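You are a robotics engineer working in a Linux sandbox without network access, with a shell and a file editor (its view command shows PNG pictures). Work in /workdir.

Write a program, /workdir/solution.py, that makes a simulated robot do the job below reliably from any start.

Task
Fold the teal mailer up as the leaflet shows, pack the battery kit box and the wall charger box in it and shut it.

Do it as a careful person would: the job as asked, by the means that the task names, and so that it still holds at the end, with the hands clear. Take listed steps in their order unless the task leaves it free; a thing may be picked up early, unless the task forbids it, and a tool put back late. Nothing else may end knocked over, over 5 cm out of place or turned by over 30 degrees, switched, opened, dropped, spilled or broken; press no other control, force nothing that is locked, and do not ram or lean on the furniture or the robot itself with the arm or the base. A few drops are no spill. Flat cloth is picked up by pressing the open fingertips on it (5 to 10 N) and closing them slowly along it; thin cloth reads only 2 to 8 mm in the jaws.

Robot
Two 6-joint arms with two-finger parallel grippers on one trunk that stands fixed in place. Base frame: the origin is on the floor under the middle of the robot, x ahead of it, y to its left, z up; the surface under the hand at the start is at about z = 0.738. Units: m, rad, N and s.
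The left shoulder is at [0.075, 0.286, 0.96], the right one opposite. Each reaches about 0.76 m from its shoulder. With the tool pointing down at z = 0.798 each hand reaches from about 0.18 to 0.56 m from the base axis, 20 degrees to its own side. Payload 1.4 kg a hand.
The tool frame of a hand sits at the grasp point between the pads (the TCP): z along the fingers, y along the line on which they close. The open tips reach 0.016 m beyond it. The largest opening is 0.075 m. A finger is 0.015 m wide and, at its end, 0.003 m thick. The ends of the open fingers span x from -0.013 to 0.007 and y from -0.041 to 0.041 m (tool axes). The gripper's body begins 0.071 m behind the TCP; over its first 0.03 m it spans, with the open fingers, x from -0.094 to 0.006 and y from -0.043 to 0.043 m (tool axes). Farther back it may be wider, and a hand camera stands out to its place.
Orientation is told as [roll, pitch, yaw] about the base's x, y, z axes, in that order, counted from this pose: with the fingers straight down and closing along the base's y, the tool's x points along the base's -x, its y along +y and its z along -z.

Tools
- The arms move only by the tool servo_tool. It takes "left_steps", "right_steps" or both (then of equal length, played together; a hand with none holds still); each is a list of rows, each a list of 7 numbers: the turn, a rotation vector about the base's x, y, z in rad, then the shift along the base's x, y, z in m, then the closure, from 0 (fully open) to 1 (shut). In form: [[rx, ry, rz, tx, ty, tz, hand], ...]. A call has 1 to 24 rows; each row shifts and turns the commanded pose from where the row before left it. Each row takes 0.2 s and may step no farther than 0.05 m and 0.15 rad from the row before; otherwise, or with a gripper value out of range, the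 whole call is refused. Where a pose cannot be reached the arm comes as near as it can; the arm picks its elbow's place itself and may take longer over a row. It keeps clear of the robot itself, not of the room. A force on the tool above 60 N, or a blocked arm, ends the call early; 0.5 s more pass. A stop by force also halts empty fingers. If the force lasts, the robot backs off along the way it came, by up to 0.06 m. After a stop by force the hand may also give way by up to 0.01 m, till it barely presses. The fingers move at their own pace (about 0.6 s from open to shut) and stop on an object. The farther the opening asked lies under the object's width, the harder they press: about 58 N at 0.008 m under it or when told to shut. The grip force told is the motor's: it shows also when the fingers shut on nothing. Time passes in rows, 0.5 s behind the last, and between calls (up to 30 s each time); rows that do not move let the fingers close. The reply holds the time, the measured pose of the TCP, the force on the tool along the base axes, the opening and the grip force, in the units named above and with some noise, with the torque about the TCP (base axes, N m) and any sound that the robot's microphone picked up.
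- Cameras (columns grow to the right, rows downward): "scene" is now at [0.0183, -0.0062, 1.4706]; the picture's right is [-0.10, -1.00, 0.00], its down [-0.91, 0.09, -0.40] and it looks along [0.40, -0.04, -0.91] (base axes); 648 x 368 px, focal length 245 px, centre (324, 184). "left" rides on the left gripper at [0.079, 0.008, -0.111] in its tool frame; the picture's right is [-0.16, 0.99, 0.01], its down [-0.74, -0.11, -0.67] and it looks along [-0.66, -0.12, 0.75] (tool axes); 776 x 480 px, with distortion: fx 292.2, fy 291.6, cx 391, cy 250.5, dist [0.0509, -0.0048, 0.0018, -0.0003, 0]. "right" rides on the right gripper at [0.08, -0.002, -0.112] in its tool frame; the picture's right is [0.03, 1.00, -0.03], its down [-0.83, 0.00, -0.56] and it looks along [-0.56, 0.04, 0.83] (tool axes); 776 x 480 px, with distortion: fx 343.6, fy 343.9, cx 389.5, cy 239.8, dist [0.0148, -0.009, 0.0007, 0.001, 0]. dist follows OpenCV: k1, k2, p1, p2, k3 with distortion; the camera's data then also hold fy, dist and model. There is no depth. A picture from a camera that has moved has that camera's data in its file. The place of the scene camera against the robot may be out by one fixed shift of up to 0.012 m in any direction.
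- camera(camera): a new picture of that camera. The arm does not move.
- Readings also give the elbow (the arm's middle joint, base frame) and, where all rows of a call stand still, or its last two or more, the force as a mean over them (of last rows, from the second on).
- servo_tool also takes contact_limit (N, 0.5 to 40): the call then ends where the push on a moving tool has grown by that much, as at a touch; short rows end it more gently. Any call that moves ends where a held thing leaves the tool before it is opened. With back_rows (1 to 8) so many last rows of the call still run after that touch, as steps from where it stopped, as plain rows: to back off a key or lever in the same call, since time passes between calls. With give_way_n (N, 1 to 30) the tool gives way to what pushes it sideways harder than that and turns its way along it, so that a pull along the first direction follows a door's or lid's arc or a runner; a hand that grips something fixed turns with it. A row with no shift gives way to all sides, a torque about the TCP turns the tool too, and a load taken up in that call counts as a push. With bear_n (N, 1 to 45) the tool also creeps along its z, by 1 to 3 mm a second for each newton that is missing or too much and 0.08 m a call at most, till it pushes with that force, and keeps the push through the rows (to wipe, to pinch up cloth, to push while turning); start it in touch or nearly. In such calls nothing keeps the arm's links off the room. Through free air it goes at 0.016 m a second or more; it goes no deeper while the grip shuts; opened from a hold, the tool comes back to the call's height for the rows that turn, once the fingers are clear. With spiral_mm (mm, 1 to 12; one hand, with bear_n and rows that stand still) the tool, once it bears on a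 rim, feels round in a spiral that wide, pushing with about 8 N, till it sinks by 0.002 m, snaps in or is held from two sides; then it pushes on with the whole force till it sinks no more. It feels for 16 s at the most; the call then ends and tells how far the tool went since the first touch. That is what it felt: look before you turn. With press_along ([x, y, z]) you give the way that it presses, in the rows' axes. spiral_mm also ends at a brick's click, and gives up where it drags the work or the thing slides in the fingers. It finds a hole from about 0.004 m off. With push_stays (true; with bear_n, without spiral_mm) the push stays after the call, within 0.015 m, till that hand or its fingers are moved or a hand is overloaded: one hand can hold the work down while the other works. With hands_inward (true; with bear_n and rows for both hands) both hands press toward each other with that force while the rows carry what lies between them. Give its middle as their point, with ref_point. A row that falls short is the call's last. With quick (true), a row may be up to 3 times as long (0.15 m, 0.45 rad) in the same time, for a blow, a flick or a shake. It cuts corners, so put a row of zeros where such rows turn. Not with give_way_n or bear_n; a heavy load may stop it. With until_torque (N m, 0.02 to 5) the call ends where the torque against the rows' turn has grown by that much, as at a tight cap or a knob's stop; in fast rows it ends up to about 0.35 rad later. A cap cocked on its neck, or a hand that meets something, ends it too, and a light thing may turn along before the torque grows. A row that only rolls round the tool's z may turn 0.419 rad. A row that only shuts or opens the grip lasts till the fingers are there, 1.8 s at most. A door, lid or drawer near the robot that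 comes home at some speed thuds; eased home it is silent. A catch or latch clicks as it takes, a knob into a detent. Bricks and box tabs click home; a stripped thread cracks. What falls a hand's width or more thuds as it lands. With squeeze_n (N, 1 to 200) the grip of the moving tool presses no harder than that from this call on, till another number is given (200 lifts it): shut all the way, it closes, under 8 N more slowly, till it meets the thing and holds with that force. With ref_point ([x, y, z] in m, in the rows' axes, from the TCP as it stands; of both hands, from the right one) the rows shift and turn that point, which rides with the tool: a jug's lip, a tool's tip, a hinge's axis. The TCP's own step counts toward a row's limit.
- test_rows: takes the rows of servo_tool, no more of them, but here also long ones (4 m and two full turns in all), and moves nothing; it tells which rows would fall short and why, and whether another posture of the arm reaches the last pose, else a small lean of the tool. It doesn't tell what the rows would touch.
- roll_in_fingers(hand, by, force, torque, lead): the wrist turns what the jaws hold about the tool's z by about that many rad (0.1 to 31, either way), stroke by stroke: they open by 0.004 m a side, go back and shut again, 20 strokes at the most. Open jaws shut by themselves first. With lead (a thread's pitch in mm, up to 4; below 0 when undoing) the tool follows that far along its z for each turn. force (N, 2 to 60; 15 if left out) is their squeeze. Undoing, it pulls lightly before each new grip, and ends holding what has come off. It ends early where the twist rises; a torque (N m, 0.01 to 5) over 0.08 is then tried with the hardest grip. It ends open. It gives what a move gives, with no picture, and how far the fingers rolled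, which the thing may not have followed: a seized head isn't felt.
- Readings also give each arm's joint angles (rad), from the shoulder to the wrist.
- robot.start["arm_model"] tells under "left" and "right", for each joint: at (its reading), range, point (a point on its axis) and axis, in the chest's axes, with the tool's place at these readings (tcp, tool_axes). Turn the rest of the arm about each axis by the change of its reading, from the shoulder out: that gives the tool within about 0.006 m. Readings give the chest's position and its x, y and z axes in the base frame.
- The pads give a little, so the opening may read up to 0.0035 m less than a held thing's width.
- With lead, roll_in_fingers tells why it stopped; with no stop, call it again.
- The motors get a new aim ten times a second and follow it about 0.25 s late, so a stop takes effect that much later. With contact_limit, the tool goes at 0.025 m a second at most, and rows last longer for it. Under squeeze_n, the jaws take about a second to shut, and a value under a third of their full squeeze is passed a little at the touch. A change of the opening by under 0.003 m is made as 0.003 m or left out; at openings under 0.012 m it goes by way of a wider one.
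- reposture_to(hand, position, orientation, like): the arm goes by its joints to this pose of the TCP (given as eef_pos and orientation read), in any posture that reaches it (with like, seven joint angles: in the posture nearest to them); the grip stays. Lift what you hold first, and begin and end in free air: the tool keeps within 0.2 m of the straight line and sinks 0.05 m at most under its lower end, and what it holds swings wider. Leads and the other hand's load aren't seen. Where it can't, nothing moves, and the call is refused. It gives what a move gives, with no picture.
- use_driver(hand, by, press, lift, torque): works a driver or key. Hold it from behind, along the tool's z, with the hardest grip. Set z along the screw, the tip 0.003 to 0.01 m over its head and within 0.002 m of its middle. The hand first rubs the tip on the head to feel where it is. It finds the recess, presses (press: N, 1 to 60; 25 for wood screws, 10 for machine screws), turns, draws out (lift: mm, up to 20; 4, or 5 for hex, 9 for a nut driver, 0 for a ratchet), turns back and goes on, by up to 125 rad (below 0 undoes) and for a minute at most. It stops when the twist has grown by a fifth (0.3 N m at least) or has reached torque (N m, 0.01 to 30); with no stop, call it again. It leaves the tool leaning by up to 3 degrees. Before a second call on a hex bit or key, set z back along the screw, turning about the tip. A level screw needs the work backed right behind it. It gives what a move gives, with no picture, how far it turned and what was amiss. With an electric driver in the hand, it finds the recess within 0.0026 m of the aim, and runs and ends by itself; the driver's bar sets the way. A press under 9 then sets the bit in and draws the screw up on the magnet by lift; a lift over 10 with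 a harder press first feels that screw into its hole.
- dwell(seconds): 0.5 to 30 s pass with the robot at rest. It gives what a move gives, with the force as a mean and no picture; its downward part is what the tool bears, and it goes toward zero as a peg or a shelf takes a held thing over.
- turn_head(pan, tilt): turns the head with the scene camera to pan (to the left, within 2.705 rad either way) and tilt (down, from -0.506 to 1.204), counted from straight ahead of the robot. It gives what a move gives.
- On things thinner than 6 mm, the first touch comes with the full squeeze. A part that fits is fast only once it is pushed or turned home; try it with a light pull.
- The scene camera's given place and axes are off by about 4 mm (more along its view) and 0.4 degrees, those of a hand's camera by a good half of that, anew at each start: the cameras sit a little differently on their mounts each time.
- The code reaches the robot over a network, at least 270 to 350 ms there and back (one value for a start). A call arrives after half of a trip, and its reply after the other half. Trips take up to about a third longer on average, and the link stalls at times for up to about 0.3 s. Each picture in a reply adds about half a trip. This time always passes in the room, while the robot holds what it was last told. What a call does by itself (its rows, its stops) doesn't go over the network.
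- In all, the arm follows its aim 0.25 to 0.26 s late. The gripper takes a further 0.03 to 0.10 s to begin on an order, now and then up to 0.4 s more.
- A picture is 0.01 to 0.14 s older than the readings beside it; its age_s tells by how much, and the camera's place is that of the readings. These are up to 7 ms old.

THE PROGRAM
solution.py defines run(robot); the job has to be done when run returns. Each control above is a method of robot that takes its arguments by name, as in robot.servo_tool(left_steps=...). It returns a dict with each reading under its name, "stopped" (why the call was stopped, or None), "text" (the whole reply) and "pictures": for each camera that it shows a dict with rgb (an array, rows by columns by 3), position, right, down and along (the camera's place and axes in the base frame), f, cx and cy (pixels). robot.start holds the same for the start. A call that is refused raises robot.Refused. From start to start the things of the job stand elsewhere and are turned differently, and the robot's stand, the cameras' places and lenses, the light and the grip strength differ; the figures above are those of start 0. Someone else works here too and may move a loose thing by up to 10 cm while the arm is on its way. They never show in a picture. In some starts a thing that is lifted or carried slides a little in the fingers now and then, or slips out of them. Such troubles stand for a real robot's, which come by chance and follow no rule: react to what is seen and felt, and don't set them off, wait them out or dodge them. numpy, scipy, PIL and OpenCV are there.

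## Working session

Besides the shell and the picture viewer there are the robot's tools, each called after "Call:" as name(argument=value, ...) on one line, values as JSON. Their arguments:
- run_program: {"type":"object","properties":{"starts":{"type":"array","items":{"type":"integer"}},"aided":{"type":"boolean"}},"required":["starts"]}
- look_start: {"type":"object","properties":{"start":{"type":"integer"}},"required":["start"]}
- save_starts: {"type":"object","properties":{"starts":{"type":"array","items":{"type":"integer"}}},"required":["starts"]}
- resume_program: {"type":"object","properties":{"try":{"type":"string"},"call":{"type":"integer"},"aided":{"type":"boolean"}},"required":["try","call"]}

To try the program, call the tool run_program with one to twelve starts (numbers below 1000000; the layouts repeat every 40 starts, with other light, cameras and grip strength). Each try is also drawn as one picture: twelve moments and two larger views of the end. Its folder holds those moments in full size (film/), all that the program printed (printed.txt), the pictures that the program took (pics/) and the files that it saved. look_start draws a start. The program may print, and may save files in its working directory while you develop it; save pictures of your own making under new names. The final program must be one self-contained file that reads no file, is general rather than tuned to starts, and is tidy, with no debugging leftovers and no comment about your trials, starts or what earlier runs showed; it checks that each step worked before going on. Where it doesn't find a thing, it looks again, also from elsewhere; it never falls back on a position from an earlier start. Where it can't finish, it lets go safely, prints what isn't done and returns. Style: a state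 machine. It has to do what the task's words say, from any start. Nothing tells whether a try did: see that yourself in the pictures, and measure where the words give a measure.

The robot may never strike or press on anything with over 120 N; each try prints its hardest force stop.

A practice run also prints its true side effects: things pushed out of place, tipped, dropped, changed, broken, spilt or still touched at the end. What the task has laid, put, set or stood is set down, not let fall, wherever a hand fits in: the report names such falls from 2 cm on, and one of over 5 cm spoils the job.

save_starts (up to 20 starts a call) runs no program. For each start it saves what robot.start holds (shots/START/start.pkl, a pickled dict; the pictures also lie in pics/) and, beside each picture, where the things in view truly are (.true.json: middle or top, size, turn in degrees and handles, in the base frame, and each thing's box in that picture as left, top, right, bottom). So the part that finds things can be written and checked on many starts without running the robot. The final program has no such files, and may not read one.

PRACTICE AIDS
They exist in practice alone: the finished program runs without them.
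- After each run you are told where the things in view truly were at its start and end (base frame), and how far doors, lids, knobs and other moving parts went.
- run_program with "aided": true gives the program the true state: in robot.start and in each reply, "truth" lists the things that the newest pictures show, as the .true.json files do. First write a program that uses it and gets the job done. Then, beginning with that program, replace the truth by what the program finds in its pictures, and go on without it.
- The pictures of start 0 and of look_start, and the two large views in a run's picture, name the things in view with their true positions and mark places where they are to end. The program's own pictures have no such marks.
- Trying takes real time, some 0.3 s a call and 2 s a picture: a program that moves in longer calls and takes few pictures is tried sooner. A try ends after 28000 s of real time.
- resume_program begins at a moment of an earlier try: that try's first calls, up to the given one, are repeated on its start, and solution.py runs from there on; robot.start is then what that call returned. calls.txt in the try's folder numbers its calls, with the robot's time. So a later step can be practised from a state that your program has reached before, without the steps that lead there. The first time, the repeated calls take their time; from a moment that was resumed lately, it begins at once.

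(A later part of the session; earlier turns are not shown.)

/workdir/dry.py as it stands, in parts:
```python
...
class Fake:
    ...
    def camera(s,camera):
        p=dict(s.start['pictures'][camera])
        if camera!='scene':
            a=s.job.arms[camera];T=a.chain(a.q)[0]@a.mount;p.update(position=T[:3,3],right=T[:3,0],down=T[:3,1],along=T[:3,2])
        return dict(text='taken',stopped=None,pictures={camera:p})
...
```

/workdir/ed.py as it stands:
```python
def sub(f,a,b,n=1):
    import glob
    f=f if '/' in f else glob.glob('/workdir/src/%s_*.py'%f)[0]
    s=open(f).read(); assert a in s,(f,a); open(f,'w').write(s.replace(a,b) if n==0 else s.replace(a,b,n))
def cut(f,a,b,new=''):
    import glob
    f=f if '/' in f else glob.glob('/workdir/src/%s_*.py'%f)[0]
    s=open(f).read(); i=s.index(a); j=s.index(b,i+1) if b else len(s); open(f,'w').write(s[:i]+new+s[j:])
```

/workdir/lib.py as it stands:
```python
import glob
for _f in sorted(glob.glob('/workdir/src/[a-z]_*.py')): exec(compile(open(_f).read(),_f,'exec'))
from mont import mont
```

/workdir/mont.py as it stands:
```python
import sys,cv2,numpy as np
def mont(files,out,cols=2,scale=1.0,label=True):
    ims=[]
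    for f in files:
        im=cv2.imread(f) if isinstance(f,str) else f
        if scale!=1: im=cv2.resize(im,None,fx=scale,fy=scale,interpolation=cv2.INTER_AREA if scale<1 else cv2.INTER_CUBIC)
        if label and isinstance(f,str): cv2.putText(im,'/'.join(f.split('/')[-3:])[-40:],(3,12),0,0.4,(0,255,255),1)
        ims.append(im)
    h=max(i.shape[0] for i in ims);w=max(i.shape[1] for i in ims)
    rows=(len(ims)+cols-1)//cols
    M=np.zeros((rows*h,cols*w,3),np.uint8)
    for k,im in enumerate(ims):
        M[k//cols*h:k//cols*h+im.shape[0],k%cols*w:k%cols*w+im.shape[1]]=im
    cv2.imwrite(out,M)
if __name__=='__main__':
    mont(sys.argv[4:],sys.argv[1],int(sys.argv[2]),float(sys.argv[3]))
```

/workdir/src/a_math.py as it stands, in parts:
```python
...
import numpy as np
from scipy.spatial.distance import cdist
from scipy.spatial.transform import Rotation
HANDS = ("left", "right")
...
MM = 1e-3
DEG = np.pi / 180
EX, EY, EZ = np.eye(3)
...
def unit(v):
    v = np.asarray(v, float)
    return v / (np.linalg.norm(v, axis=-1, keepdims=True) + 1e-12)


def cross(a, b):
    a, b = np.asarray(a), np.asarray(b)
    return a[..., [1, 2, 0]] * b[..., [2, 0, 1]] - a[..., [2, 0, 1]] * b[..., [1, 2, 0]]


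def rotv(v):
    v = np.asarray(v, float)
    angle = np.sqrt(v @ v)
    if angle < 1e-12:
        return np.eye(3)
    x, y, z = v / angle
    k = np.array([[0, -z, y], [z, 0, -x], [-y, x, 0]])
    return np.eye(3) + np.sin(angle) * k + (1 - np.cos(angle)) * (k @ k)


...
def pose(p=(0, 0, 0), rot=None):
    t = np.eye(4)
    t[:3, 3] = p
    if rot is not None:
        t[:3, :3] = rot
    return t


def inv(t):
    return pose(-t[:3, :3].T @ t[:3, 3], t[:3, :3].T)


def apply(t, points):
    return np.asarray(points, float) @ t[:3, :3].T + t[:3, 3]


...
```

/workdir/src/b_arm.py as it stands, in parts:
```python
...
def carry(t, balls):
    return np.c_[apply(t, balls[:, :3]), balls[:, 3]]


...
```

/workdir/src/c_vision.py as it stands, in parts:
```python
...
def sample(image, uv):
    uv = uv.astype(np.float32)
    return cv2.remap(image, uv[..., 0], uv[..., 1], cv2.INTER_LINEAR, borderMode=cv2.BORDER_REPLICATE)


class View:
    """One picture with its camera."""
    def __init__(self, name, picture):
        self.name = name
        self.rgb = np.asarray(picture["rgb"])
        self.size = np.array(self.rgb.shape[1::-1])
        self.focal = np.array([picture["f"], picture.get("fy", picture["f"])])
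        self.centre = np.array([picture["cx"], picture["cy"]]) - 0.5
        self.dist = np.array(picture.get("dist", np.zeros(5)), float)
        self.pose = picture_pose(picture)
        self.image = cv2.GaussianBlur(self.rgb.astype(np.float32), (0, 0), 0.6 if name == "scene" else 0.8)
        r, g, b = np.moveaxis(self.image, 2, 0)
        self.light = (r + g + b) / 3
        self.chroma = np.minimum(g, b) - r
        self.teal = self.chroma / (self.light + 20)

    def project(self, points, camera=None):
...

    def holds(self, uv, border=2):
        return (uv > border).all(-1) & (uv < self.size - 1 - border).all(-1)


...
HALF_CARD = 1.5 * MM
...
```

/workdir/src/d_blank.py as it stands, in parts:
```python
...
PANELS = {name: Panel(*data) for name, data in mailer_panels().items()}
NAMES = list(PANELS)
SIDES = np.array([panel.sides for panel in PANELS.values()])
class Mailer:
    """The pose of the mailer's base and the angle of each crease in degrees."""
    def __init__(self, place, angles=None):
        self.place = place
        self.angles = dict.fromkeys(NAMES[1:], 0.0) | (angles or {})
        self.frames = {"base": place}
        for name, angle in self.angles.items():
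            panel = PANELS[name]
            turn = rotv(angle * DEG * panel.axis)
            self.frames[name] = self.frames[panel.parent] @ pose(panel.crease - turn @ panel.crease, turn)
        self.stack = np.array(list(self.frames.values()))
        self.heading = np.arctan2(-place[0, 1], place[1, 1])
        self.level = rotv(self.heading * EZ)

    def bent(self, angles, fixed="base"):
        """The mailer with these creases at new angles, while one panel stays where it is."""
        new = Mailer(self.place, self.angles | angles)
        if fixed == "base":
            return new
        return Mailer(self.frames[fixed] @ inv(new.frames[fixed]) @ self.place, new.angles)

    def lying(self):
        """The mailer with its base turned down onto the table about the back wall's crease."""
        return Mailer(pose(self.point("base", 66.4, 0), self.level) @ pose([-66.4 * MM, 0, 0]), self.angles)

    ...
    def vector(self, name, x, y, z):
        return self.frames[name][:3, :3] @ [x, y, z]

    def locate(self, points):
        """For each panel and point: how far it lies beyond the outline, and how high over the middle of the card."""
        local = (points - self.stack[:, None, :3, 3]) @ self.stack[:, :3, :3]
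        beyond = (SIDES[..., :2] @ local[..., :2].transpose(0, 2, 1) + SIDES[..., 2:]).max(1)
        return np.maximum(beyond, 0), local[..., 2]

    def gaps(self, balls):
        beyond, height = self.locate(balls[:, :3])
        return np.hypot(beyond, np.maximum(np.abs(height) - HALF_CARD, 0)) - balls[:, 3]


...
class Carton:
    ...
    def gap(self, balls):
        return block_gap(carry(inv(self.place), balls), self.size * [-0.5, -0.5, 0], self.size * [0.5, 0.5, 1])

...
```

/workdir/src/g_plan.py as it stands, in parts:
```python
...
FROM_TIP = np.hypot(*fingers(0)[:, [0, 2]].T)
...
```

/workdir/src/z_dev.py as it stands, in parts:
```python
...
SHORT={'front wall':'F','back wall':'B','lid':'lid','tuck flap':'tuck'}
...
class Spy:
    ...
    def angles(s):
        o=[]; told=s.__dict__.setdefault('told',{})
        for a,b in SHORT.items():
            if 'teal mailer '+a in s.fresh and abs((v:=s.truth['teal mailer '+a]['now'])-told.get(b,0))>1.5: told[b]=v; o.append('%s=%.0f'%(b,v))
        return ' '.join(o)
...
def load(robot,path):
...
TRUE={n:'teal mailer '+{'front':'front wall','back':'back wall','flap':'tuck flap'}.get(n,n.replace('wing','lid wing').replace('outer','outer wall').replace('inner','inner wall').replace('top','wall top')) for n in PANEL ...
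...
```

```bash
cd /workdir && ls runs/063_start35/pics | grep png | tr '\n' ' '; python3 - <<'E'
import cv2,glob,pickle
from mont import mont
im=cv2.imread('runs/063_start35/film.png')
f=sorted(glob.glob('runs/063_start35/pics/*_right.png'))+sorted(glob.glob('runs/063_start35/pics/*_left.png'))
mont([im[600:,:640],cv2.resize(cv2.imread(f[0]),(640,400))],'tmp/m.png')
for g in sorted(glob.glob('runs/063_start35/sight*')):
    d=pickle.load(open(g,'rb')); print({k:v.get('now') for k,v in d['truth'].items() if 'lid' in k or 'flap' in k})
E
```

```text
457_scene.png 473_left.png 474_right.png 475_scene.png 480_left.png 481_right.png 482_scene.png {'teal mailer left lid wing': 88.1, 'teal mailer right lid wing': 89.1, 'teal mailer lid': 91.1, 'teal mailer tuck flap': 88.5}
{}
```

View /workdir/tmp/m.png

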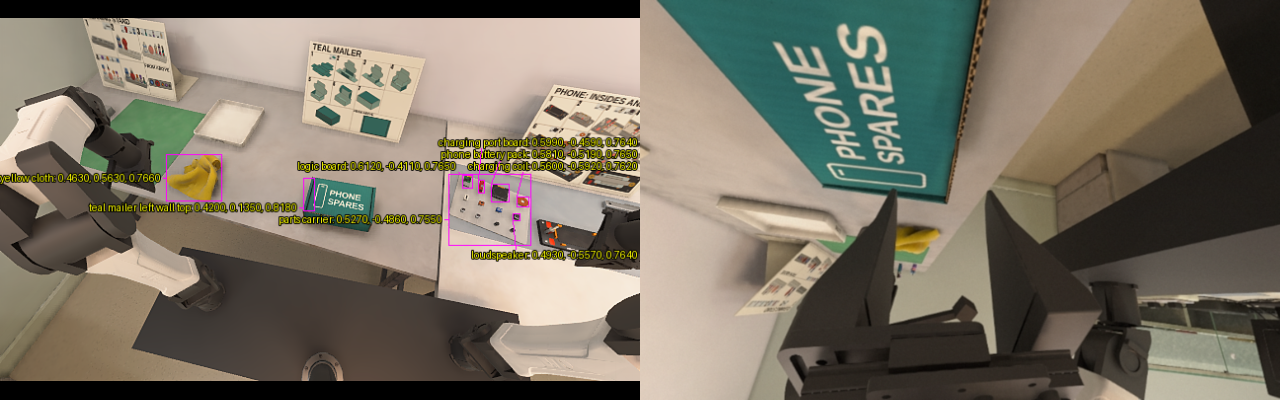

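```bash
cd /workdir && ls runs/*/sight* | tr '\n' ' ' | sed 's/runs\///g; s/_start35\/sight//g; s/.pkl//g'; cat tmp/rect.py; cat > tmp/v.py <<'E'
import sys; sys.path.insert(0,'/workdir')
from lib import *
d=pickle.load(open(sys.argv[1],'rb')); ims=[]
for c,p,T in d['pics']:
    v=View(c,p); v.pose=T
    a=v.rgb[...,::-1].copy(); t=cv2.cvtColor(np.clip(v.teal*255+40,0,255).astype(np.uint8),cv2.COLOR_GRAY2BGR)
    if c=='scene':
        u,w=v.project(d['place'][:3,3]).astype(int)
        a,t=[cv2.resize(x[w-85:w+35,u-97:u+97],None,fx=4,fy=4,interpolation=cv2.INTER_CUBIC) for x in (a,t)]
    ims+=[a,t]
mont(ims,'tmp/m.png',2,0.9)
E
python3 tmp/v.py $(ls runs/045*/sight* | tail -2 | head -1)
```

```text
039_080 039_094 039_103 039_113 040_084 040_094 040_104 040_115 040_126 040_137 041_084 041_098 041_109 041_120 041_133 041_144 042_109 042_120 042_131 042_142 042_152 042_167 042_189 043_115 043_126 043_144 043_155 043_165 043_179 043_202 044_202 045_182 045_193 046_220 057_212 057_231 057_246 057_268 058_267 058_281 059_267 059_291 060_312 060_334 060_346 060_358 060_370 061_369 061_383 062_393 062_407 063_411 063_418 import sys; sys.path.insert(0,'/workdir')
from lib import *
import json
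job=load(None,'runs/011_start35/ck_cal.pkl')
ims=[]
for hand,ns in (('left',(5,8,10,13,15,18,20)),('right',(24,27,29,32,34,37,39))):
    arm=job.arms[hand]
    for n,s in zip(ns,arm.sightings):
        p=json.load(open(f'runs/011_start35/pics/{n:03d}_{hand}.json'))
        if n==5: print(p)
        p['rgb']=cv2.imread(f'runs/011_start35/pics/{n:03d}_{hand}.png')[...,::-1]
        try: v=View(hand,p)
        except Exception as e: print(e); break
        v.pose=inv(job.box)@s[3]
        print(hand,n,v.pose[:3,3]*1000)
        sd=SIDE[hand]
        row=[]
        for y0,y1 in ((90,115),(238,263)):
            xs=np.arange(-70,70,0.2); ys=np.arange(y0,y1,0.2)
            g=np.stack([*np.meshgrid(xs,sd*ys,indexing='xy'),np.full((len(ys),len(xs)),1.5)],-1)*MM
            im=sample(v.rgb,v.project(g))[...,::-1].copy()
            for y in range(y0,y1):
                if y%5==0: cv2.line(im,(0,int((y-y0)*5)),(12,int((y-y0)*5)),(0,0,255)); cv2.putText(im,str(y),(14,int((y-y0)*5)+4),0,0.35,(0,0,255));cv2.line(im,(340,int((y-y0)*5)),(352,int((y-y0)*5)),(0,0,255))
            row.append(im)
        ims.append(np.hstack(row))
cv2.imwrite('tmp/m.png',np.vstack([ims[k] for k in (0,1,2,6,7,8,9,13)]))
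```

View /workdir/tmp/m.png

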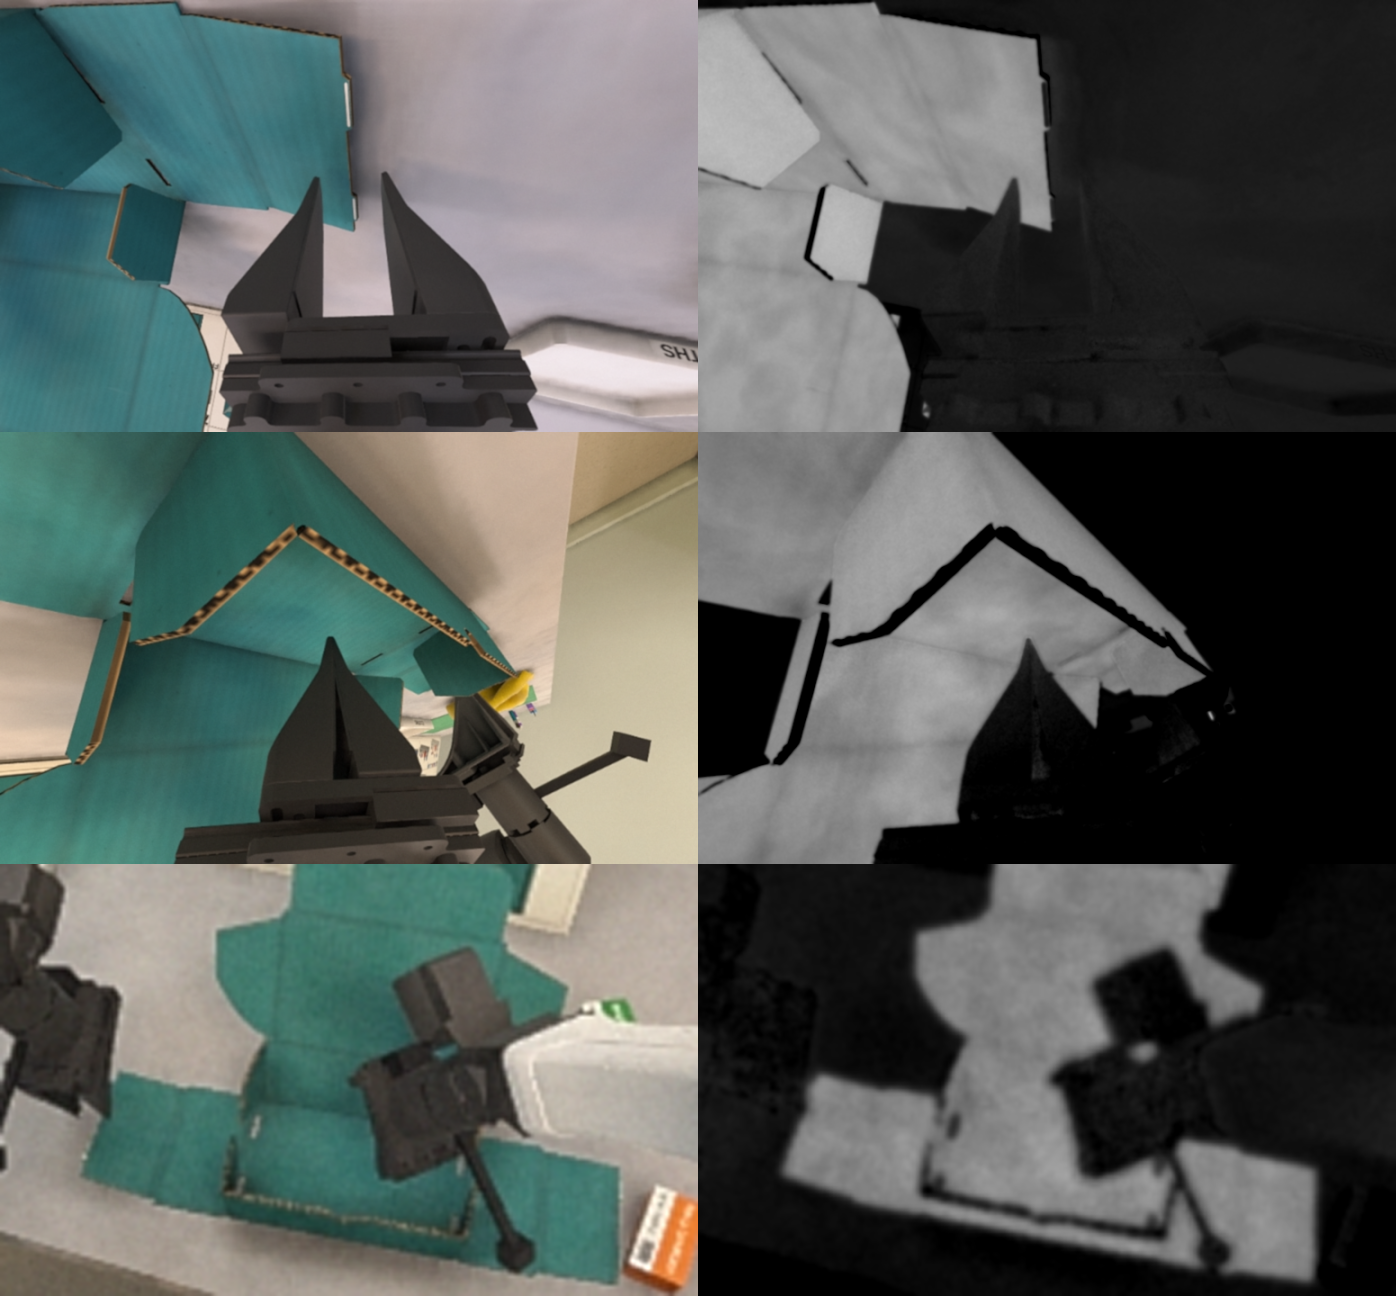

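```bash
cd /workdir && ls shots/35 shots/35/pics 2>/dev/null | tr '\n' ' '; python3 - <<'E'
import json,glob,numpy as np,pickle
from collections import defaultdict
D=defaultdict(list)
for s in range(40):
    T={}
    for f in glob.glob(f'shots/{s}/**/*.true.json',recursive=True):
        j=json.load(open(f)); j=j if isinstance(j,list) else j.get('things',j)
        for t in j: T[t['name']]=t
    if 'teal mailer' not in T: continue
    c=np.array(T['teal mailer']['centre'])
    for n,t in T.items():
        if n.startswith('teal mailer '): D[n[12:].replace('left ','').replace('right ','')].append(np.linalg.norm(np.array(t['centre'])-c)*1000)
for n,v in D.items(): print(n,len(v),np.round([np.mean(v),np.std(v)],2))
print(T['teal mailer']); print([t for n,t in T.items() if 'inner' in n][0])
E
```

```text
shots/35: pics start.pkl  shots/35/pics: 000_left.json 000_left.png 000_left.true.json 000_right.json 000_right.png 000_right.true.json 000_scene.json 000_scene.png 000_scene.true.json Traceback (most recent call last):
  File "<stdin>", line 12, in <module>
KeyError: 'centre'
```

```bash
cd /workdir && python3 - <<'E'
import json,glob,numpy as np,pickle
from collections import defaultdict
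D=defaultdict(list); ALL={}
for s in range(40):
    T={}
    for f in glob.glob(f'shots/{s}/**/*.true.json',recursive=True):
        j=json.load(open(f)); j=j if isinstance(j,list) else j.get('things',j)
        for t in j: T[t['name']]=t
    ALL[s]=T
    if 'teal mailer' not in T: continue
    c=np.array(T['teal mailer']['middle'])
    for n,t in T.items():
        if n.startswith('teal mailer ') and 'middle' in t: D[n[12:].replace('left ','').replace('right ','')].append(np.linalg.norm(np.array(t['middle'])-c)*1000)
for n,v in D.items(): print(n,len(v),np.round([np.mean(v),np.std(v)],2))
print(T['teal mailer']); print([t for n,t in T.items() if 'inner' in n][0])
pickle.dump(ALL,open('tmp/truth.pkl','wb'))
E
```

```text
Traceback (most recent call last):
  File "<stdin>", line 11, in <module>
KeyError: 'middle'
```

```bash
cd /workdir && head -c 700 shots/35/pics/000_scene.true.json; cat summ.py | head -30
```

```text
{"time_s": 0.0, "things": [{"name": "teal mailer", "centre": [0.415, 0.032, 0.749], "size": [0.216, 0.133, 0.003], "yaw": -93.0, "tilt": 0, "foot_top_z": [0.747, 0.75], "box": [235, 193, 306, 245]}, {"name": "battery kit box", "centre": [0.621, -0.221, 0.756], "size": [0.099, 0.05, 0.017], "yaw": -160.0, "tilt": 0, "foot_top_z": [0.747, 0.764], "box": [307, 141, 332, 163]}, {"name": "teal mailer inside", "top": [0.419, 0.032, 0.75], "size": [0.172, 0.106], "yaw": -93.0}, {"name": "wall charger box", "centre": [0.401, -0.259, 0.761], "size": [0.086, 0.048, 0.027], "yaw": 163.0, "tilt": 0, "foot_top_z": [0.747, 0.774], "box": [343, 180, 360, 206]}, {"name": "teal mailer right inner wall", "cenimport json,pickle,glob
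import numpy as np
names=set()
for s in range(40):
    T={}
    try:
        for c in ['scene','left','right']:
            for t in json.load(open(f'shots/{s}/pics/000_{c}.true.json'))['things']: T[t['name']]=t
    except FileNotFoundError: continue
    names|=set(T)
    def f(n):
        t=T.get(n)
        return '-' if t is None else f"{t['centre']} {t['size']} {t['yaw']}"
    print(s,f('teal mailer'),'|',f('battery kit box'),'|',f('wall charger box'))
print(sorted(names))
```

```bash
cd /workdir && python3 - <<'E'
import json,glob,numpy as np,pickle
from collections import defaultdict
D=defaultdict(list); ALL={}
for s in range(40):
    T={}
    for f in glob.glob(f'shots/{s}/**/*.true.json',recursive=True):
        for t in json.load(open(f))['things']: T[t['name']]=t
    ALL[s]=T
    if 'teal mailer' not in T: continue
    c=np.array(T['teal mailer']['centre']); D['size'].append(T['teal mailer']['size'][0]*1000)
    for n,t in T.items():
        if n.startswith('teal mailer ') and 'centre' in t: D[n[12:].replace('left ','').replace('right ','')].append(np.linalg.norm(np.array(t['centre'])-c)*1000)
for n,v in D.items(): print(n,len(v),np.round([np.mean(v),np.std(v)],2))
print([t for n,t in T.items() if 'inner' in n][0])
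pickle.dump(ALL,open('tmp/truth.pkl','wb'))
E
```

```text
size 40 [216.   0.]
outer wall 57 [143.03   0.38]
front ear 59 [167.81   0.38]
front wall 34 [100.68   0.37]
wall top 47 [180.95   0.37]
back ear 35 [167.8    0.36]
back wall 28 [101.23   0.42]
inner wall 30 [218.19   0.39]
lid wing 7 [235.97   0.24]
lid 8 [200.68   0.34]
tuck flap 1 [296.74   0.  ]
{'name': 'teal mailer left inner wall', 'centre': [0.294, 0.386, 0.75], 'handles': [[0.293, 0.412, 0.75]], 'moves': 'turns', 'axis': [1.0, 0.03, 0.0], 'pivot': [0.295, 0.352, 0.75], 'now': 0.0, 'shut_open': [90.0, 0.0], 'box': [469, -4, 568, 79]}
```

```bash
cd /workdir && cat > src/f_track.py <<'E'


# ---------------------------------------------------------------- following the mailer in pictures

def mailer_edges(step=6 * MM):
    """Points along the outlines of all panels, once for each face: panel, point, outward normal, face, is it cut?"""
    flat, found = Mailer(np.eye(4)), []
    for k, (name, panel) in enumerate(PANELS.items()):
        joined = [j for j, other in enumerate(NAMES) if PANELS[other].parent == name or panel.parent == other]
        for a, b, normal in zip(panel.corners, np.roll(panel.corners, -1, 0), panel.normals):
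            count = int(np.linalg.norm(b - a) / step)
            for point in a + np.outer((np.arange(count) + 0.5) / max(count, 1), b - a):
                cut = flat.locate(np.array([point + 0.5 * MM * normal]))[0][joined].min() > 0
                found += [(k, point, normal, face, cut) for face in (1, -1)]
    return [np.array(column) for column in zip(*found)]


def lineage(name):
    return [name, *lineage(PANELS[name].parent)] if name else []


EDGES = mailer_edges()
HANGS_ON = np.array([[crease in lineage(name) for crease in NAMES[1:]] for name in NAMES])


class Outline:
    """The points of a picture at which a mailer's teal should end, each with the direction in which it ends."""

    def __init__(self, view, camera, mailer, crease=None):
        chosen = HANGS_ON[EDGES[0], NAMES.index(crease) - 1] if crease else slice(None)
        panel, point, normal, face, cut = (column[chosen] for column in EDGES)
        eye, turn = camera[:3, 3], mailer.stack[panel, :3, :3]
        point = np.einsum("nij,nj->ni", turn, point) + mailer.stack[panel, :3, 3]
        out, up = np.einsum("nij,nj->ni", turn, normal), turn[:, :, 2] * face[:, None]
        face_seen, rim_seen = dot(up, eye - point) > HALF_CARD, cut & (dot(out, eye - point) > 0)
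        side = unit(cross(cross(out, up), eye - point))
        side *= np.sign(np.where(face_seen, dot(side, out), -dot(side, up)))[:, None]
        point = point + HALF_CARD * np.where(cut[:, None], up, side)
        pixel = (point - eye) @ camera[:3, 2] / view.focal[0]
        uv = view.project(point, camera)
        use = np.flatnonzero((face_seen | rim_seen) & (pixel > 1e-4) & view.shows(uv))
        inner, outer = (mailer.hits(eye, point[use] + way * pixel[use, None] * side[use]) for way in (-3, 3))
        ends = np.isinf(outer).all(0) | (rim_seen & (np.abs(dot(side, up)) * HALF_CARD > 0.35 * pixel))[use]
        ends &= np.isfinite(inner).any(0)
        nearest = np.minimum(inner, outer)
        nearest[panel[use], np.arange(len(use))] = np.inf
        use = use[ends & (nearest.min(0) > -0.002)]
        self.view, self.panel, self.point, self.pixel, self.uv = view, panel[use], point[use], pixel[use], uv[use]
        flow = np.stack([view.project(self.point + MM * axis, camera) - self.uv for axis in np.eye(3)], -1) / MM
        self.across = unit(np.einsum("nij,nj->ni", flow, cross(out, up)[use]))[:, ::-1] * [-1, 1]
        self.across *= np.sign(dot(np.einsum("nij,nj->ni", flow, side[use]), self.across))[:, None]
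        slope = np.einsum("ni,nij->nj", self.across, flow)
        pivots = np.array([apply(mailer.frames[name], PANELS[name].crease) for name in NAMES[1:]])
        axes = np.array([mailer.vector(name, *PANELS[name].axis) for name in NAMES[1:]])
        # How far each point moves across the outline with the mailer's pose and creases, and with the camera's pose.
        self.by_mailer = np.c_[slope, cross(self.point - mailer.hinge, slope) @ mailer.level,
                               dot(cross(self.point[:, None] - pivots, slope[:, None]), axes) * HANGS_ON[self.panel]]
        self.by_camera = -np.c_[slope @ camera[:3, :3], cross(self.point - eye, slope) @ camera[:3, :3]]

    def match(self, reach):
        """How far across, up to about reach pixels, the teal does end, and how clearly (0 to 1)."""
        if not len(self.uv):
            return np.zeros(0), np.zeros(0)
        view, reach = self.view, np.broadcast_to(reach, len(self.uv))[:, None]
        steps = np.arange(-np.ceil(reach.max()) - 2, np.ceil(reach.max()) + 2.1, 0.5)
        line, steps = self.uv[:, None] + steps[:, None] * self.across[:, None], steps[4:-4]
        chroma, teal = sample(view.chroma, line), sample(view.teal, line)
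        beyond = np.minimum(teal[:, 8:], teal[:, 5:-3])
        clear = np.clip((teal[:, :-8] - beyond - 0.06) / 0.12, 0, 1) * (teal[:, :-8] > 0.2)
        clear *= (np.abs(steps) <= reach) & view.shows(line[:, 8:])
        drop = (chroma[:, 3:-5] - chroma[:, 5:-3]) * clear
        best = (np.sqrt(np.maximum(drop, 0)) * np.exp(-0.3 * (steps / np.maximum(reach, 4)) ** 2)).argmax(1)
        near = np.clip(best[:, None] + np.arange(-3, 4), 0, len(steps) - 1)
        peak = np.take_along_axis(drop, near, 1)
        peak = np.maximum(peak - 0.5 * peak.max(1, keepdims=True), 1e-6)
        return (peak * steps[near]).sum(1) / peak.sum(1), clear[np.arange(len(best)), best]


class Sighting:
    """The mailer and the poses of the cameras, fitted to some pictures.

    The spread tells how far the guess may be off: shift, turn about the mailer's axes, then each crease."""

    def __init__(self, views, guess, spread):
        self.views, self.mailer = views, guess
        self.cameras = [view.pose for view in views]
        prior = block_diag(np.diag(spread ** 2), *(view.cov for view in views))
        self.slots = [slice(len(spread) + 6 * k, len(spread) + 6 * k + 6) for k in range(len(views))]
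        x, stiffness = np.zeros(len(prior)), np.linalg.inv(prior)
        for share in (2.5, 1.5, 1, 0.6, 0.3, 0.15, 0, 0):
            outlines, slopes = self.outlines(), []
            for outline, slot in zip(outlines, self.slots):
                slopes.append(np.zeros((len(outline.uv), len(x))))
                slopes[-1][:, :len(spread)], slopes[-1][:, slot] = outline.by_mailer, outline.by_camera
            reaches = [np.clip(share * np.sqrt(dot(slope @ prior, slope)), 2.5 + MM / outline.pixel, 70)
                       for slope, outline in zip(slopes, outlines)]
            found, clear = np.hstack([outline.match(reach) for outline, reach in zip(outlines, reaches)])
            noise = np.hypot(0.5, 0.6 * MM / np.concatenate([outline.pixel for outline in outlines]))
            slopes, step = np.vstack(slopes), np.zeros(len(x))
            for wide in (1, 0.5, 0.25, 0.15, 0.15):
                scale = np.maximum(noise, wide * np.concatenate(reaches))
                weight = clear / (1 + ((found - slopes @ step) / scale) ** 2 / 2) ** 2 / (2 * scale) ** 2
                self.cov = np.linalg.inv(slopes.T @ (slopes * weight[:, None]) + stiffness)
                step = self.cov @ (slopes.T @ (weight * found) - stiffness @ x)
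            x += step
            moved = pose(guess.hinge + x[:3], rotv(guess.level @ x[3:6])) @ pose(-guess.hinge)
            self.mailer = Mailer(moved @ guess.place, {name: guess.angles[name] + by / DEG for name, by in zip(NAMES[1:], x[6:])})
            self.cameras = [view.pose @ pose(x[slot][:3], rotv(x[slot][3:])) for view, slot in zip(views, self.slots)]
        self.fits = clear * (np.abs(found - slopes @ step) < 2.5 * noise)
        self.panels = np.concatenate([outline.panel for outline in outlines])
        self.counts = [part.sum() for part in np.split(self.fits, np.cumsum([len(o.uv) for o in outlines])[:-1])]
        self.score = (self.fits - 0.5).sum()

    def outlines(self, mailer=None, crease=None):
        return [Outline(view, camera, mailer or self.mailer, crease) for view, camera in zip(self.views, self.cameras)]

    def share(self, *names):
        """The share of these panels' outlines, or of all, that the pictures bear out."""
        fits = self.fits[np.isin(self.panels, [NAMES.index(name) for name in names or NAMES])]
        return fits.sum() / (len(fits) + 3)

    def best_angle(self, crease):
        """The angle of one crease at which what hangs on it matches the pictures best."""
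        def score(angle):
            total = 0
            for outline in self.outlines(self.mailer.bent({crease: angle}), crease):
                reach = 1.5 + 2.5 * DEG * np.abs(outline.by_mailer[:, 5 + NAMES.index(crease)])
                total += (outline.match(reach)[1] - 0.5).sum()
            return total - 0.03 * abs(angle - self.mailer.angles[crease])

        return max(range(0, 135, 5), key=score)
E
python3 - <<'E'
from ed import *
sub('a','''def rotv(v):''','''def dot(a, b):
    return (a * b).sum(-1)


def rotv(v):''')
sub('a','from scipy.spatial.distance','from scipy.linalg import block_diag\nfrom scipy.spatial.distance')
sub('d','''        self.level = rotv(self.heading * EZ)
''','''        self.level = rotv(self.heading * EZ)
        self.hinge = apply(place, PANELS["back"].crease)
''')
sub('d','''pose(self.point("base", 66.4, 0), self.level) @ pose([-66.4 * MM, 0, 0])''','''pose(self.hinge, self.level) @ pose(-PANELS["back"].crease)''')
sub('d','''    def gaps(self, balls):''','''    def hits(self, eye, points):
        """For each panel and point: how far behind the point the ray from the eye meets the panel, if it does."""
        start, local = ((p - self.stack[:, None, :3, 3]) @ self.stack[:, :3, :3] for p in (eye, points))
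        share = start[..., 2] / (start[..., 2] - local[..., 2] + 1e-12)
        met = start[..., :2] + share[..., None] * (local - start)[..., :2]
        inside = (SIDES[..., :2] @ met.transpose(0, 2, 1) + SIDES[..., 2:]).max(1) < 0
        return np.where(inside & (share > 0), (share - 1) * np.linalg.norm(points - eye, axis=1), np.inf)

    def gaps(self, balls):''')
sub('c','''    def holds(self, uv''','''    def hide(self, balls):
        """Leave out what these balls cover."""
        local = carry(inv(self.pose), balls)
        local = local[local[:, 2] > 0.35 * np.linalg.norm(local[:, :3], axis=1) + 0.01]
        radii = 2 + (local[:, 3] + 0.02 * local[:, 2]) * self.focal[0] * np.linalg.norm(local[:, :3], axis=1) / local[:, 2] ** 2
        for centre, radius in zip(self.project(local[:, :3], np.eye(4)).astype(int).tolist(), radii):
            cv2.circle(self.free, centre, int(radius), 0, -1)

    def shows(self, uv):
        u, v = np.moveaxis(np.clip(uv + 0.5, 0, self.size - 1).astype(int), -1, 0)
        return self.free[v, u] > 0

    def holds(self, uv''')
sub('c','''        self.image = cv2''','''        self.cov = np.diag(np.repeat([0.0002, 0.0002], 3) ** 2)
        self.free = np.pad(np.ones(self.size[::-1] - 6, np.uint8), 3)
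        self.image = cv2''')
E
cat > tmp/tr.py <<'E'
import sys; sys.path.insert(0,'/workdir')
from lib import *
def views_of(d):
    V=[]
    for c,p,T in d['pics']:
        v=View(c,p); v.pose=T
        if c!='scene': v.cov=np.diag(np.repeat([0.003,0.012],3)**2)
        for h,b in zip(HANDS,d['balls']):
            v.hide(b if h!=c else b[:len(FROM_TIP)+25])
        V.append(v)
    return V
def draw(s,scale=1):
    ims=[];k=0
    for o in s.outlines():
        v=o.view; a=v.rgb[...,::-1].copy(); a[v.free==0]//=2; z=1; org=np.zeros(2)
        if v.name=='scene':
            u,w=v.project(s.mailer.place[:3,3]).astype(int); org=np.maximum([u-97,w-85],0); z=4
            a=cv2.resize(a[org[1]:org[1]+120,org[0]:org[0]+194],None,fx=4,fy=4,interpolation=cv2.INTER_CUBIC)
        f,c=o.match(2.5+MM/o.pixel)
        for p,n,ff,cc,px in zip(o.uv,o.across,f,c,o.pixel):
            p=((p-org+0.5)*z-0.5); ok=cc>0.5 and abs(ff)<2.5*np.hypot(.5,.6*MM/px)
            cv2.circle(a,tuple((p*16).astype(int).tolist()),24,(0,255,255) if ok else (0,0,255),-1,cv2.LINE_AA,4)
        ims.append(a)
    return ims
if __name__=='__main__':
  ims=[]
  for f in sys.argv[1:]:
    d=pickle.load(open(f,'rb')); V=views_of(d); m=Mailer(d['place'],d['angles']); t=time.time()
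    s=Sighting(V,m,np.r_[0.005,0.005,0.0005,0.002,0.004,0.03,np.full(16,5*DEG)])
    e=gap(m.place,s.mailer.place)
    tipe=[np.round((apply(c@inv(v.pose),b[0,:3])-b[0,:3]-e[0])*1000).astype(int).tolist() for v,c,b in zip(V,s.cameras,d['balls'])]
    print(f[5:8],f[-7:-4],'%.1fs sh%.2f'%(time.time()-t,s.share()),np.round(s.counts).astype(int),e[0]*1000,'%.1f'%(e[1][2]/DEG),str(tipe).replace(' ',''),*['%s%+.0f(%.0f)'%(SHORT[TRUE[n][12:]],s.mailer.angles[n]-m.angles[n],np.sqrt(s.cov[5+NAMES.index(n),5+NAMES.index(n)])/DEG) for n in d['fresh'] if abs(s.mailer.angles[n]-m.angles[n])>3.5])
    ims+=draw(s)
  if len(ims)<7: mont(ims,'tmp/m.png',2,0.9)
E
python3 tmp/tr.py $(ls runs/*/sight* | awk 'NR%2==0')
```

```text
039 094 0.1s sh0.90 [211 140 145] [-0.6  0.3 -0.1] 0.3 [[1,-3,0],[0,-1,1]]
039 113 0.1s sh0.86 [215 306 215] [ 0.8 -0.   0. ] 0.4 [[1,-1,0],[0,1,0]]
040 094 0.1s sh0.92 [151  95 144] [-0.6  0.2 -0.1] 0.2 [[2,-1,1],[1,1,2]]
040 115 0.1s sh0.93 [129 227 223] [-1.3 -0.1  0.1] 0.3 [[2,-1,1],[1,-1,0]]
040 137 0.1s sh0.80 [173 138 203] [-0.8  0.8  0.1] 0.3 [[2,1,-1],[0,-1,0]]
041 098 0.1s sh0.92 [170 160 120] [ 0.9  0.1 -0. ] 0.4 [[1,-1,0],[-1,0,1]]
041 120 0.1s sh0.85 [127 287 224] [ 0.7 -0.1  0.2] 0.2 [[1,-3,-1],[0,-1,-1]]
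041 144 0.1s sh0.86 [283 114 246] [ 0.1  0.3 -0.1] 0.3 [[0,1,0],[0,1,0]]
042 120 0.1s sh0.85 [128 294 229] [ 0.5 -0.3  0.2] 0.2 [[1,-3,0],[0,0,-1]]
042 142 0.1s sh0.82 [263 121 228] [ 0.5  0.3 -0.1] 0.2 [[0,1,1],[0,1,0]]
042 167 0.1s sh0.90 [ 96 166 215] [ 0.6  0.6 -0. ] 0.3 [[0,-1,-1],[-1,-1,1]]
043 115 0.1s sh0.85 [153 155 279] [ 0.5 -0.1 -0.3] 0.3 [[1,-1,0],[1,0,1]]
043 144 0.1s sh0.78 [156  97 274] [ 0.1  0.5 -0.2] 0.3 [[0,-1,0],[0,1,0]]
043 165 0.1s sh0.79 [131 111 310] [-0.1  0.3 -0.1] 0.2 [[-2,0,0],[0,2,0]]
043 202 0.1s sh0.66 [ 69 103  80] [ 0.5 -0.8  0. ] 0.2 [[2,2,1],[1,-1,1]]
045 182 0.1s sh0.87 [119 155 245] [0.3 0.3 0. ] 0.3 [[-1,0,0],[0,-1,1]]
046 220 0.1s sh0.80 [ 93 161  96] [ 1.3 -1.1 -0. ] 0.2 [[1,1,0],[-1,0,1]]
057 231 0.1s sh0.81 [ 61  73 241] [ 0.5 -0.2  0. ] 0.4 [[-1,0,2],[-2,1,-1]] F-4(1)
057 268 0.1s sh0.75 [143  84  82] [ 1.3  0.  -0.1] 0.2 [[0,1,2],[1,-1,1]]
058 281 0.1s sh0.67 [ 37 104  74] [ 1.1  0.9 -0.1] -0.0 [[1,-1,2],[1,-1,2]]
059 291 0.1s sh0.67 [  4  12 311] [1.5 0.4 0.1] 0.4 [[-1,1,0],[-1,-1,0]]
060 334 0.0s sh0.72 [  4 127 109] [ 1.3  0.7 -0. ] 0.1 [[-1,0,0],[-1,-1,1]] lFE-6(3)
060 358 0.1s sh0.74 [141 227 185] [ 0.7  1.2 -0.2] 0.1 [[0,1,1],[-1,-1,1]]
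061 369 0.1s sh0.70 [182 249  82] [ 0.9 -0.4 -0.4] 0.6 [[-1,2,5],[-1,0,2]] tuck-5(1) lT-5(4)
062 393 0.0s sh0.64 [  4  37 171] [ 1.7  0.7 -0. ] 0.7 [[-1,0,0],[-2,-1,0]]
063 411 0.1s sh0.81 [110 131 108] [2.4 1.3 0. ] 0.0 [[-3,1,1],[-2,-2,0]] B+5(1) lid+5(2)
```

```bash
cd /workdir && python3 tmp/tr.py runs/061*/sight_369.pkl runs/063*/sight_411.pkl
```

```text
061 369 0.1s sh0.70 [182 249  82] [ 0.9 -0.4 -0.4] 0.6 [[-1,2,5],[-1,0,2]] tuck-5(1) lT-5(4)
063 411 0.1s sh0.81 [110 131 108] [2.4 1.3 0. ] 0.0 [[-3,1,1],[-2,-2,0]] B+5(1) lid+5(2)
```

View /workdir/tmp/m.png

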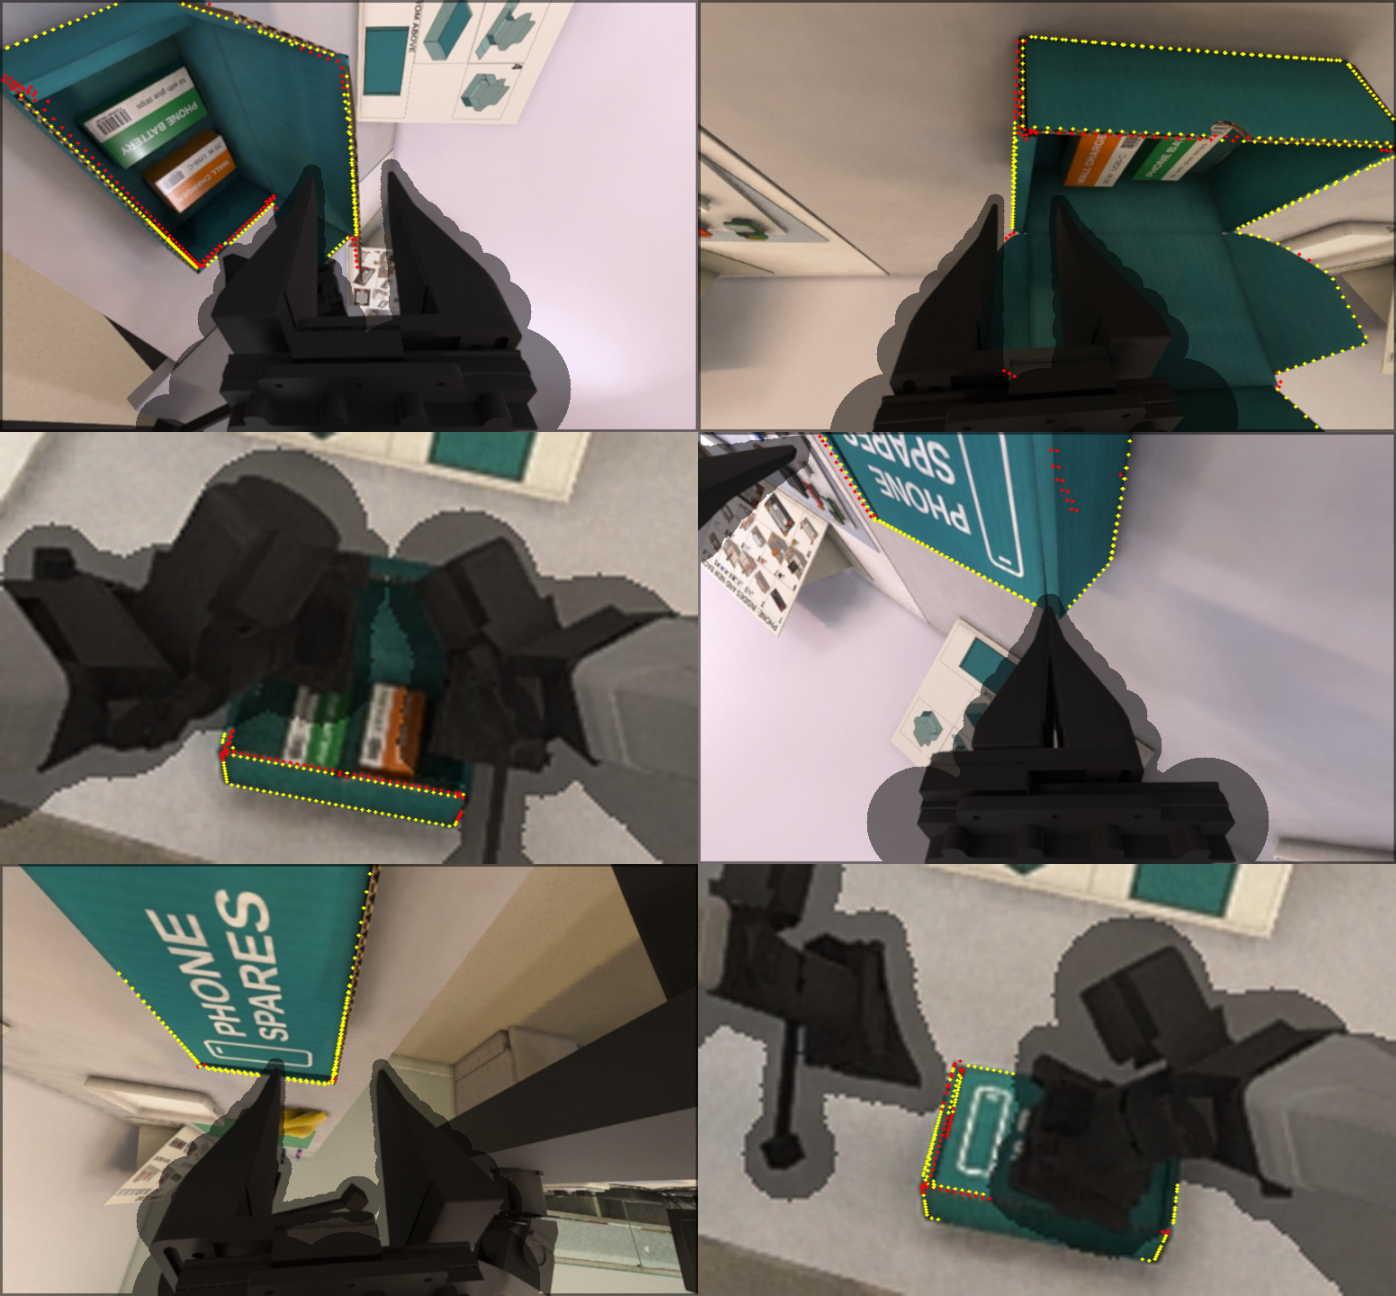

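```bash
cd /workdir && cat > tmp/fit.py <<'E'
exec(open('tmp/tr.py').read().split("if __name__")[0])
keys={}
def seg(k,p):
    P=PANELS[NAMES[k]]; A=P.corners[:,:2];B=np.roll(A,-1,0)
    u=np.clip(dot(p[:2]-A,B-A)/dot(B-A,B-A),0,1); j=np.linalg.norm(A+u[:,None]*(B-A)-p[:2],axis=1).argmin()
    a,b=[(round(c[0]*1000,1),round(abs(c[1])*1000,1)) for c in (A[j],B[j])]
    nm=NAMES[k].replace('left ','').replace('right ','')
    return [keys.setdefault((nm,min(a,b),max(a,b),e),len(keys)) for e in (a,b)],u[j],P.normals[j]
H=np.zeros((200,200));g=np.zeros(200)
for f in sorted(glob.glob('runs/*/sight*'))[:int(sys.argv[1])]:
    d=pickle.load(open(f,'rb')); V=views_of(d); m=Mailer(d['place'],d['angles'])
    sp=np.r_[0.005,0.005,0.0005,0.002,0.004,0.03,[(0.7 if n in d['fresh'] else 4)*DEG for n in NAMES[1:]]]
    s=Sighting(V,m,sp); J=[];K=[];r=[];w=[]
    for o,sl in zip(s.outlines(),s.slots):
        fo,c=o.match(2.5+2*MM/o.pixel); no=np.hypot(.5,.6*MM/o.pixel)
        for i in range(len(fo)):
            T=s.mailer.stack[o.panel[i]]; ks,u,n=seg(o.panel[i],apply(inv(T),o.point[i]))
            j=np.zeros(40); j[:22]=o.by_mailer[i]; j[sl]=o.by_camera[i]; k=np.zeros(200); sv=o.by_mailer[i,:3]@(T[:3,:3]@n)*MM
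            k[ks[0]]+=sv*(1-u); k[ks[1]]+=sv*u
            J.append(j);K.append(k);r.append(fo[i]);w.append(c[i]/no[i]**2/(1+(fo[i]/no[i])**2/6)**2*(o.view.name!='scene' or 0.2))
    J,K,r,w=map(np.array,(J,K,r,w)); A=np.linalg.inv(J.T@(J*w[:,None])+np.linalg.inv(block_diag(np.diag(sp**2),*(v.cov for v in V))))
    B=K.T@(J*w[:,None]); H+=K.T@(K*w[:,None])-B@A@B.T; g+=K.T@(w*r)-B@A@(J.T@(w*r))
C=np.linalg.inv(H+np.eye(200)*0.5); x=C@g; out={}
for (nm,a,b,e),k in keys.items(): out.setdefault((nm,a,b),{})[e]=(x[k],np.sqrt(C[k,k]))
for (nm,a,b),v in sorted(out.items()):
    if min(v[a][1],v[b][1])<0.5: print(nm,'%g,%g %g,%g'%(*a,*b),'%+.1f %+.1f (%.1f)'%(v[a][0],v[b][0],v[a][1]))
E
python3 tmp/fit.py 60
```

```text
back 66.4,104.9 135.6,104.9 -0.6 -0.6 (0.2)
back 135.6,104.9 135.6,104.9 +0.2 +0.2 (0.1)
back ear 69,104.9 69,162 -1.0 -1.5 (0.3)
back ear 69,104.9 133.3,104.9 -0.9 -0.5 (0.3)
back ear 73,165.7 117.7,165.7 +0.5 +0.7 (0.1)
back ear 117.7,165.7 131,141 +0.1 +0.0 (0.1)
back ear 131,141 133.3,104.9 -0.4 -0.1 (0.1)
base -66.4,108.4 -66.4,108.4 -0.4 -0.4 (0.1)
base -66.4,108.4 66.4,108.4 -0.3 -0.8 (0.2)
flap 265.4,90.5 306,90.5 +0.4 +0.5 (0.2)
flap 327.5,70 327.5,70 -0.8 -0.8 (0.1)
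front -135.5,104.9 -135.5,104.9 -0.3 -0.3 (0.1)
front -135.5,104.9 -66.4,104.9 -0.1 -0.8 (0.3)
front -66.4,104.9 -66.4,104.9 -1.3 -1.3 (0.2)
front ear -133.3,104.9 -131,141 -0.1 -0.3 (0.1)
front ear -133.3,104.9 -69,104.9 -0.2 +0.2 (0.2)
front ear -131,141 -117.7,165.7 +0.2 +0.1 (0.1)
front ear -117.7,165.7 -73,165.7 +0.6 +0.5 (0.1)
front ear -69,104.9 -69,162 -1.1 -2.1 (0.2)
inner -63.2,184.3 -60.5,249 +0.5 +0.1 (0.1)
inner -63.2,184.3 63.2,184.3 +0.8 +0.9 (0.1)
inner -60.5,249 60.5,249 +1.1 +1.1 (0.1)
inner 60.5,249 63.2,184.3 -0.5 -0.0 (0.1)
lid 135.6,97.2 135.6,97.2 +0.1 +0.1 (0.3)
lid 135.6,97.2 265.4,97.2 -0.4 -0.3 (0.2)
lid 265.4,97.2 265.4,97.2 -0.5 -0.5 (0.1)
outer -67.5,108.4 -67.5,177.3 +0.2 +0.4 (0.1)
outer -67.5,108.4 67.5,108.4 -0.3 -1.0 (0.3)
outer -67.5,177.3 67.5,177.3 +0.4 +0.2 (0.1)
outer 67.5,108.4 67.5,177.3 -0.6 +0.0 (0.1)
top -63.5,177.3 63.5,177.3 +0.5 -0.2 (0.2)
wing 145,117 152,127 -0.0 -0.5 (0.2)
wing 152,127 163,137 -0.5 -0.4 (0.2)
wing 163,137 176,146.5 -0.4 -0.5 (0.2)
wing 176,146.5 192,155 -0.4 +0.2 (0.2)
wing 192,155 238,155 +1.0 +0.8 (0.2)
wing 238,155 257,97.2 -0.6 +0.7 (0.1)
```

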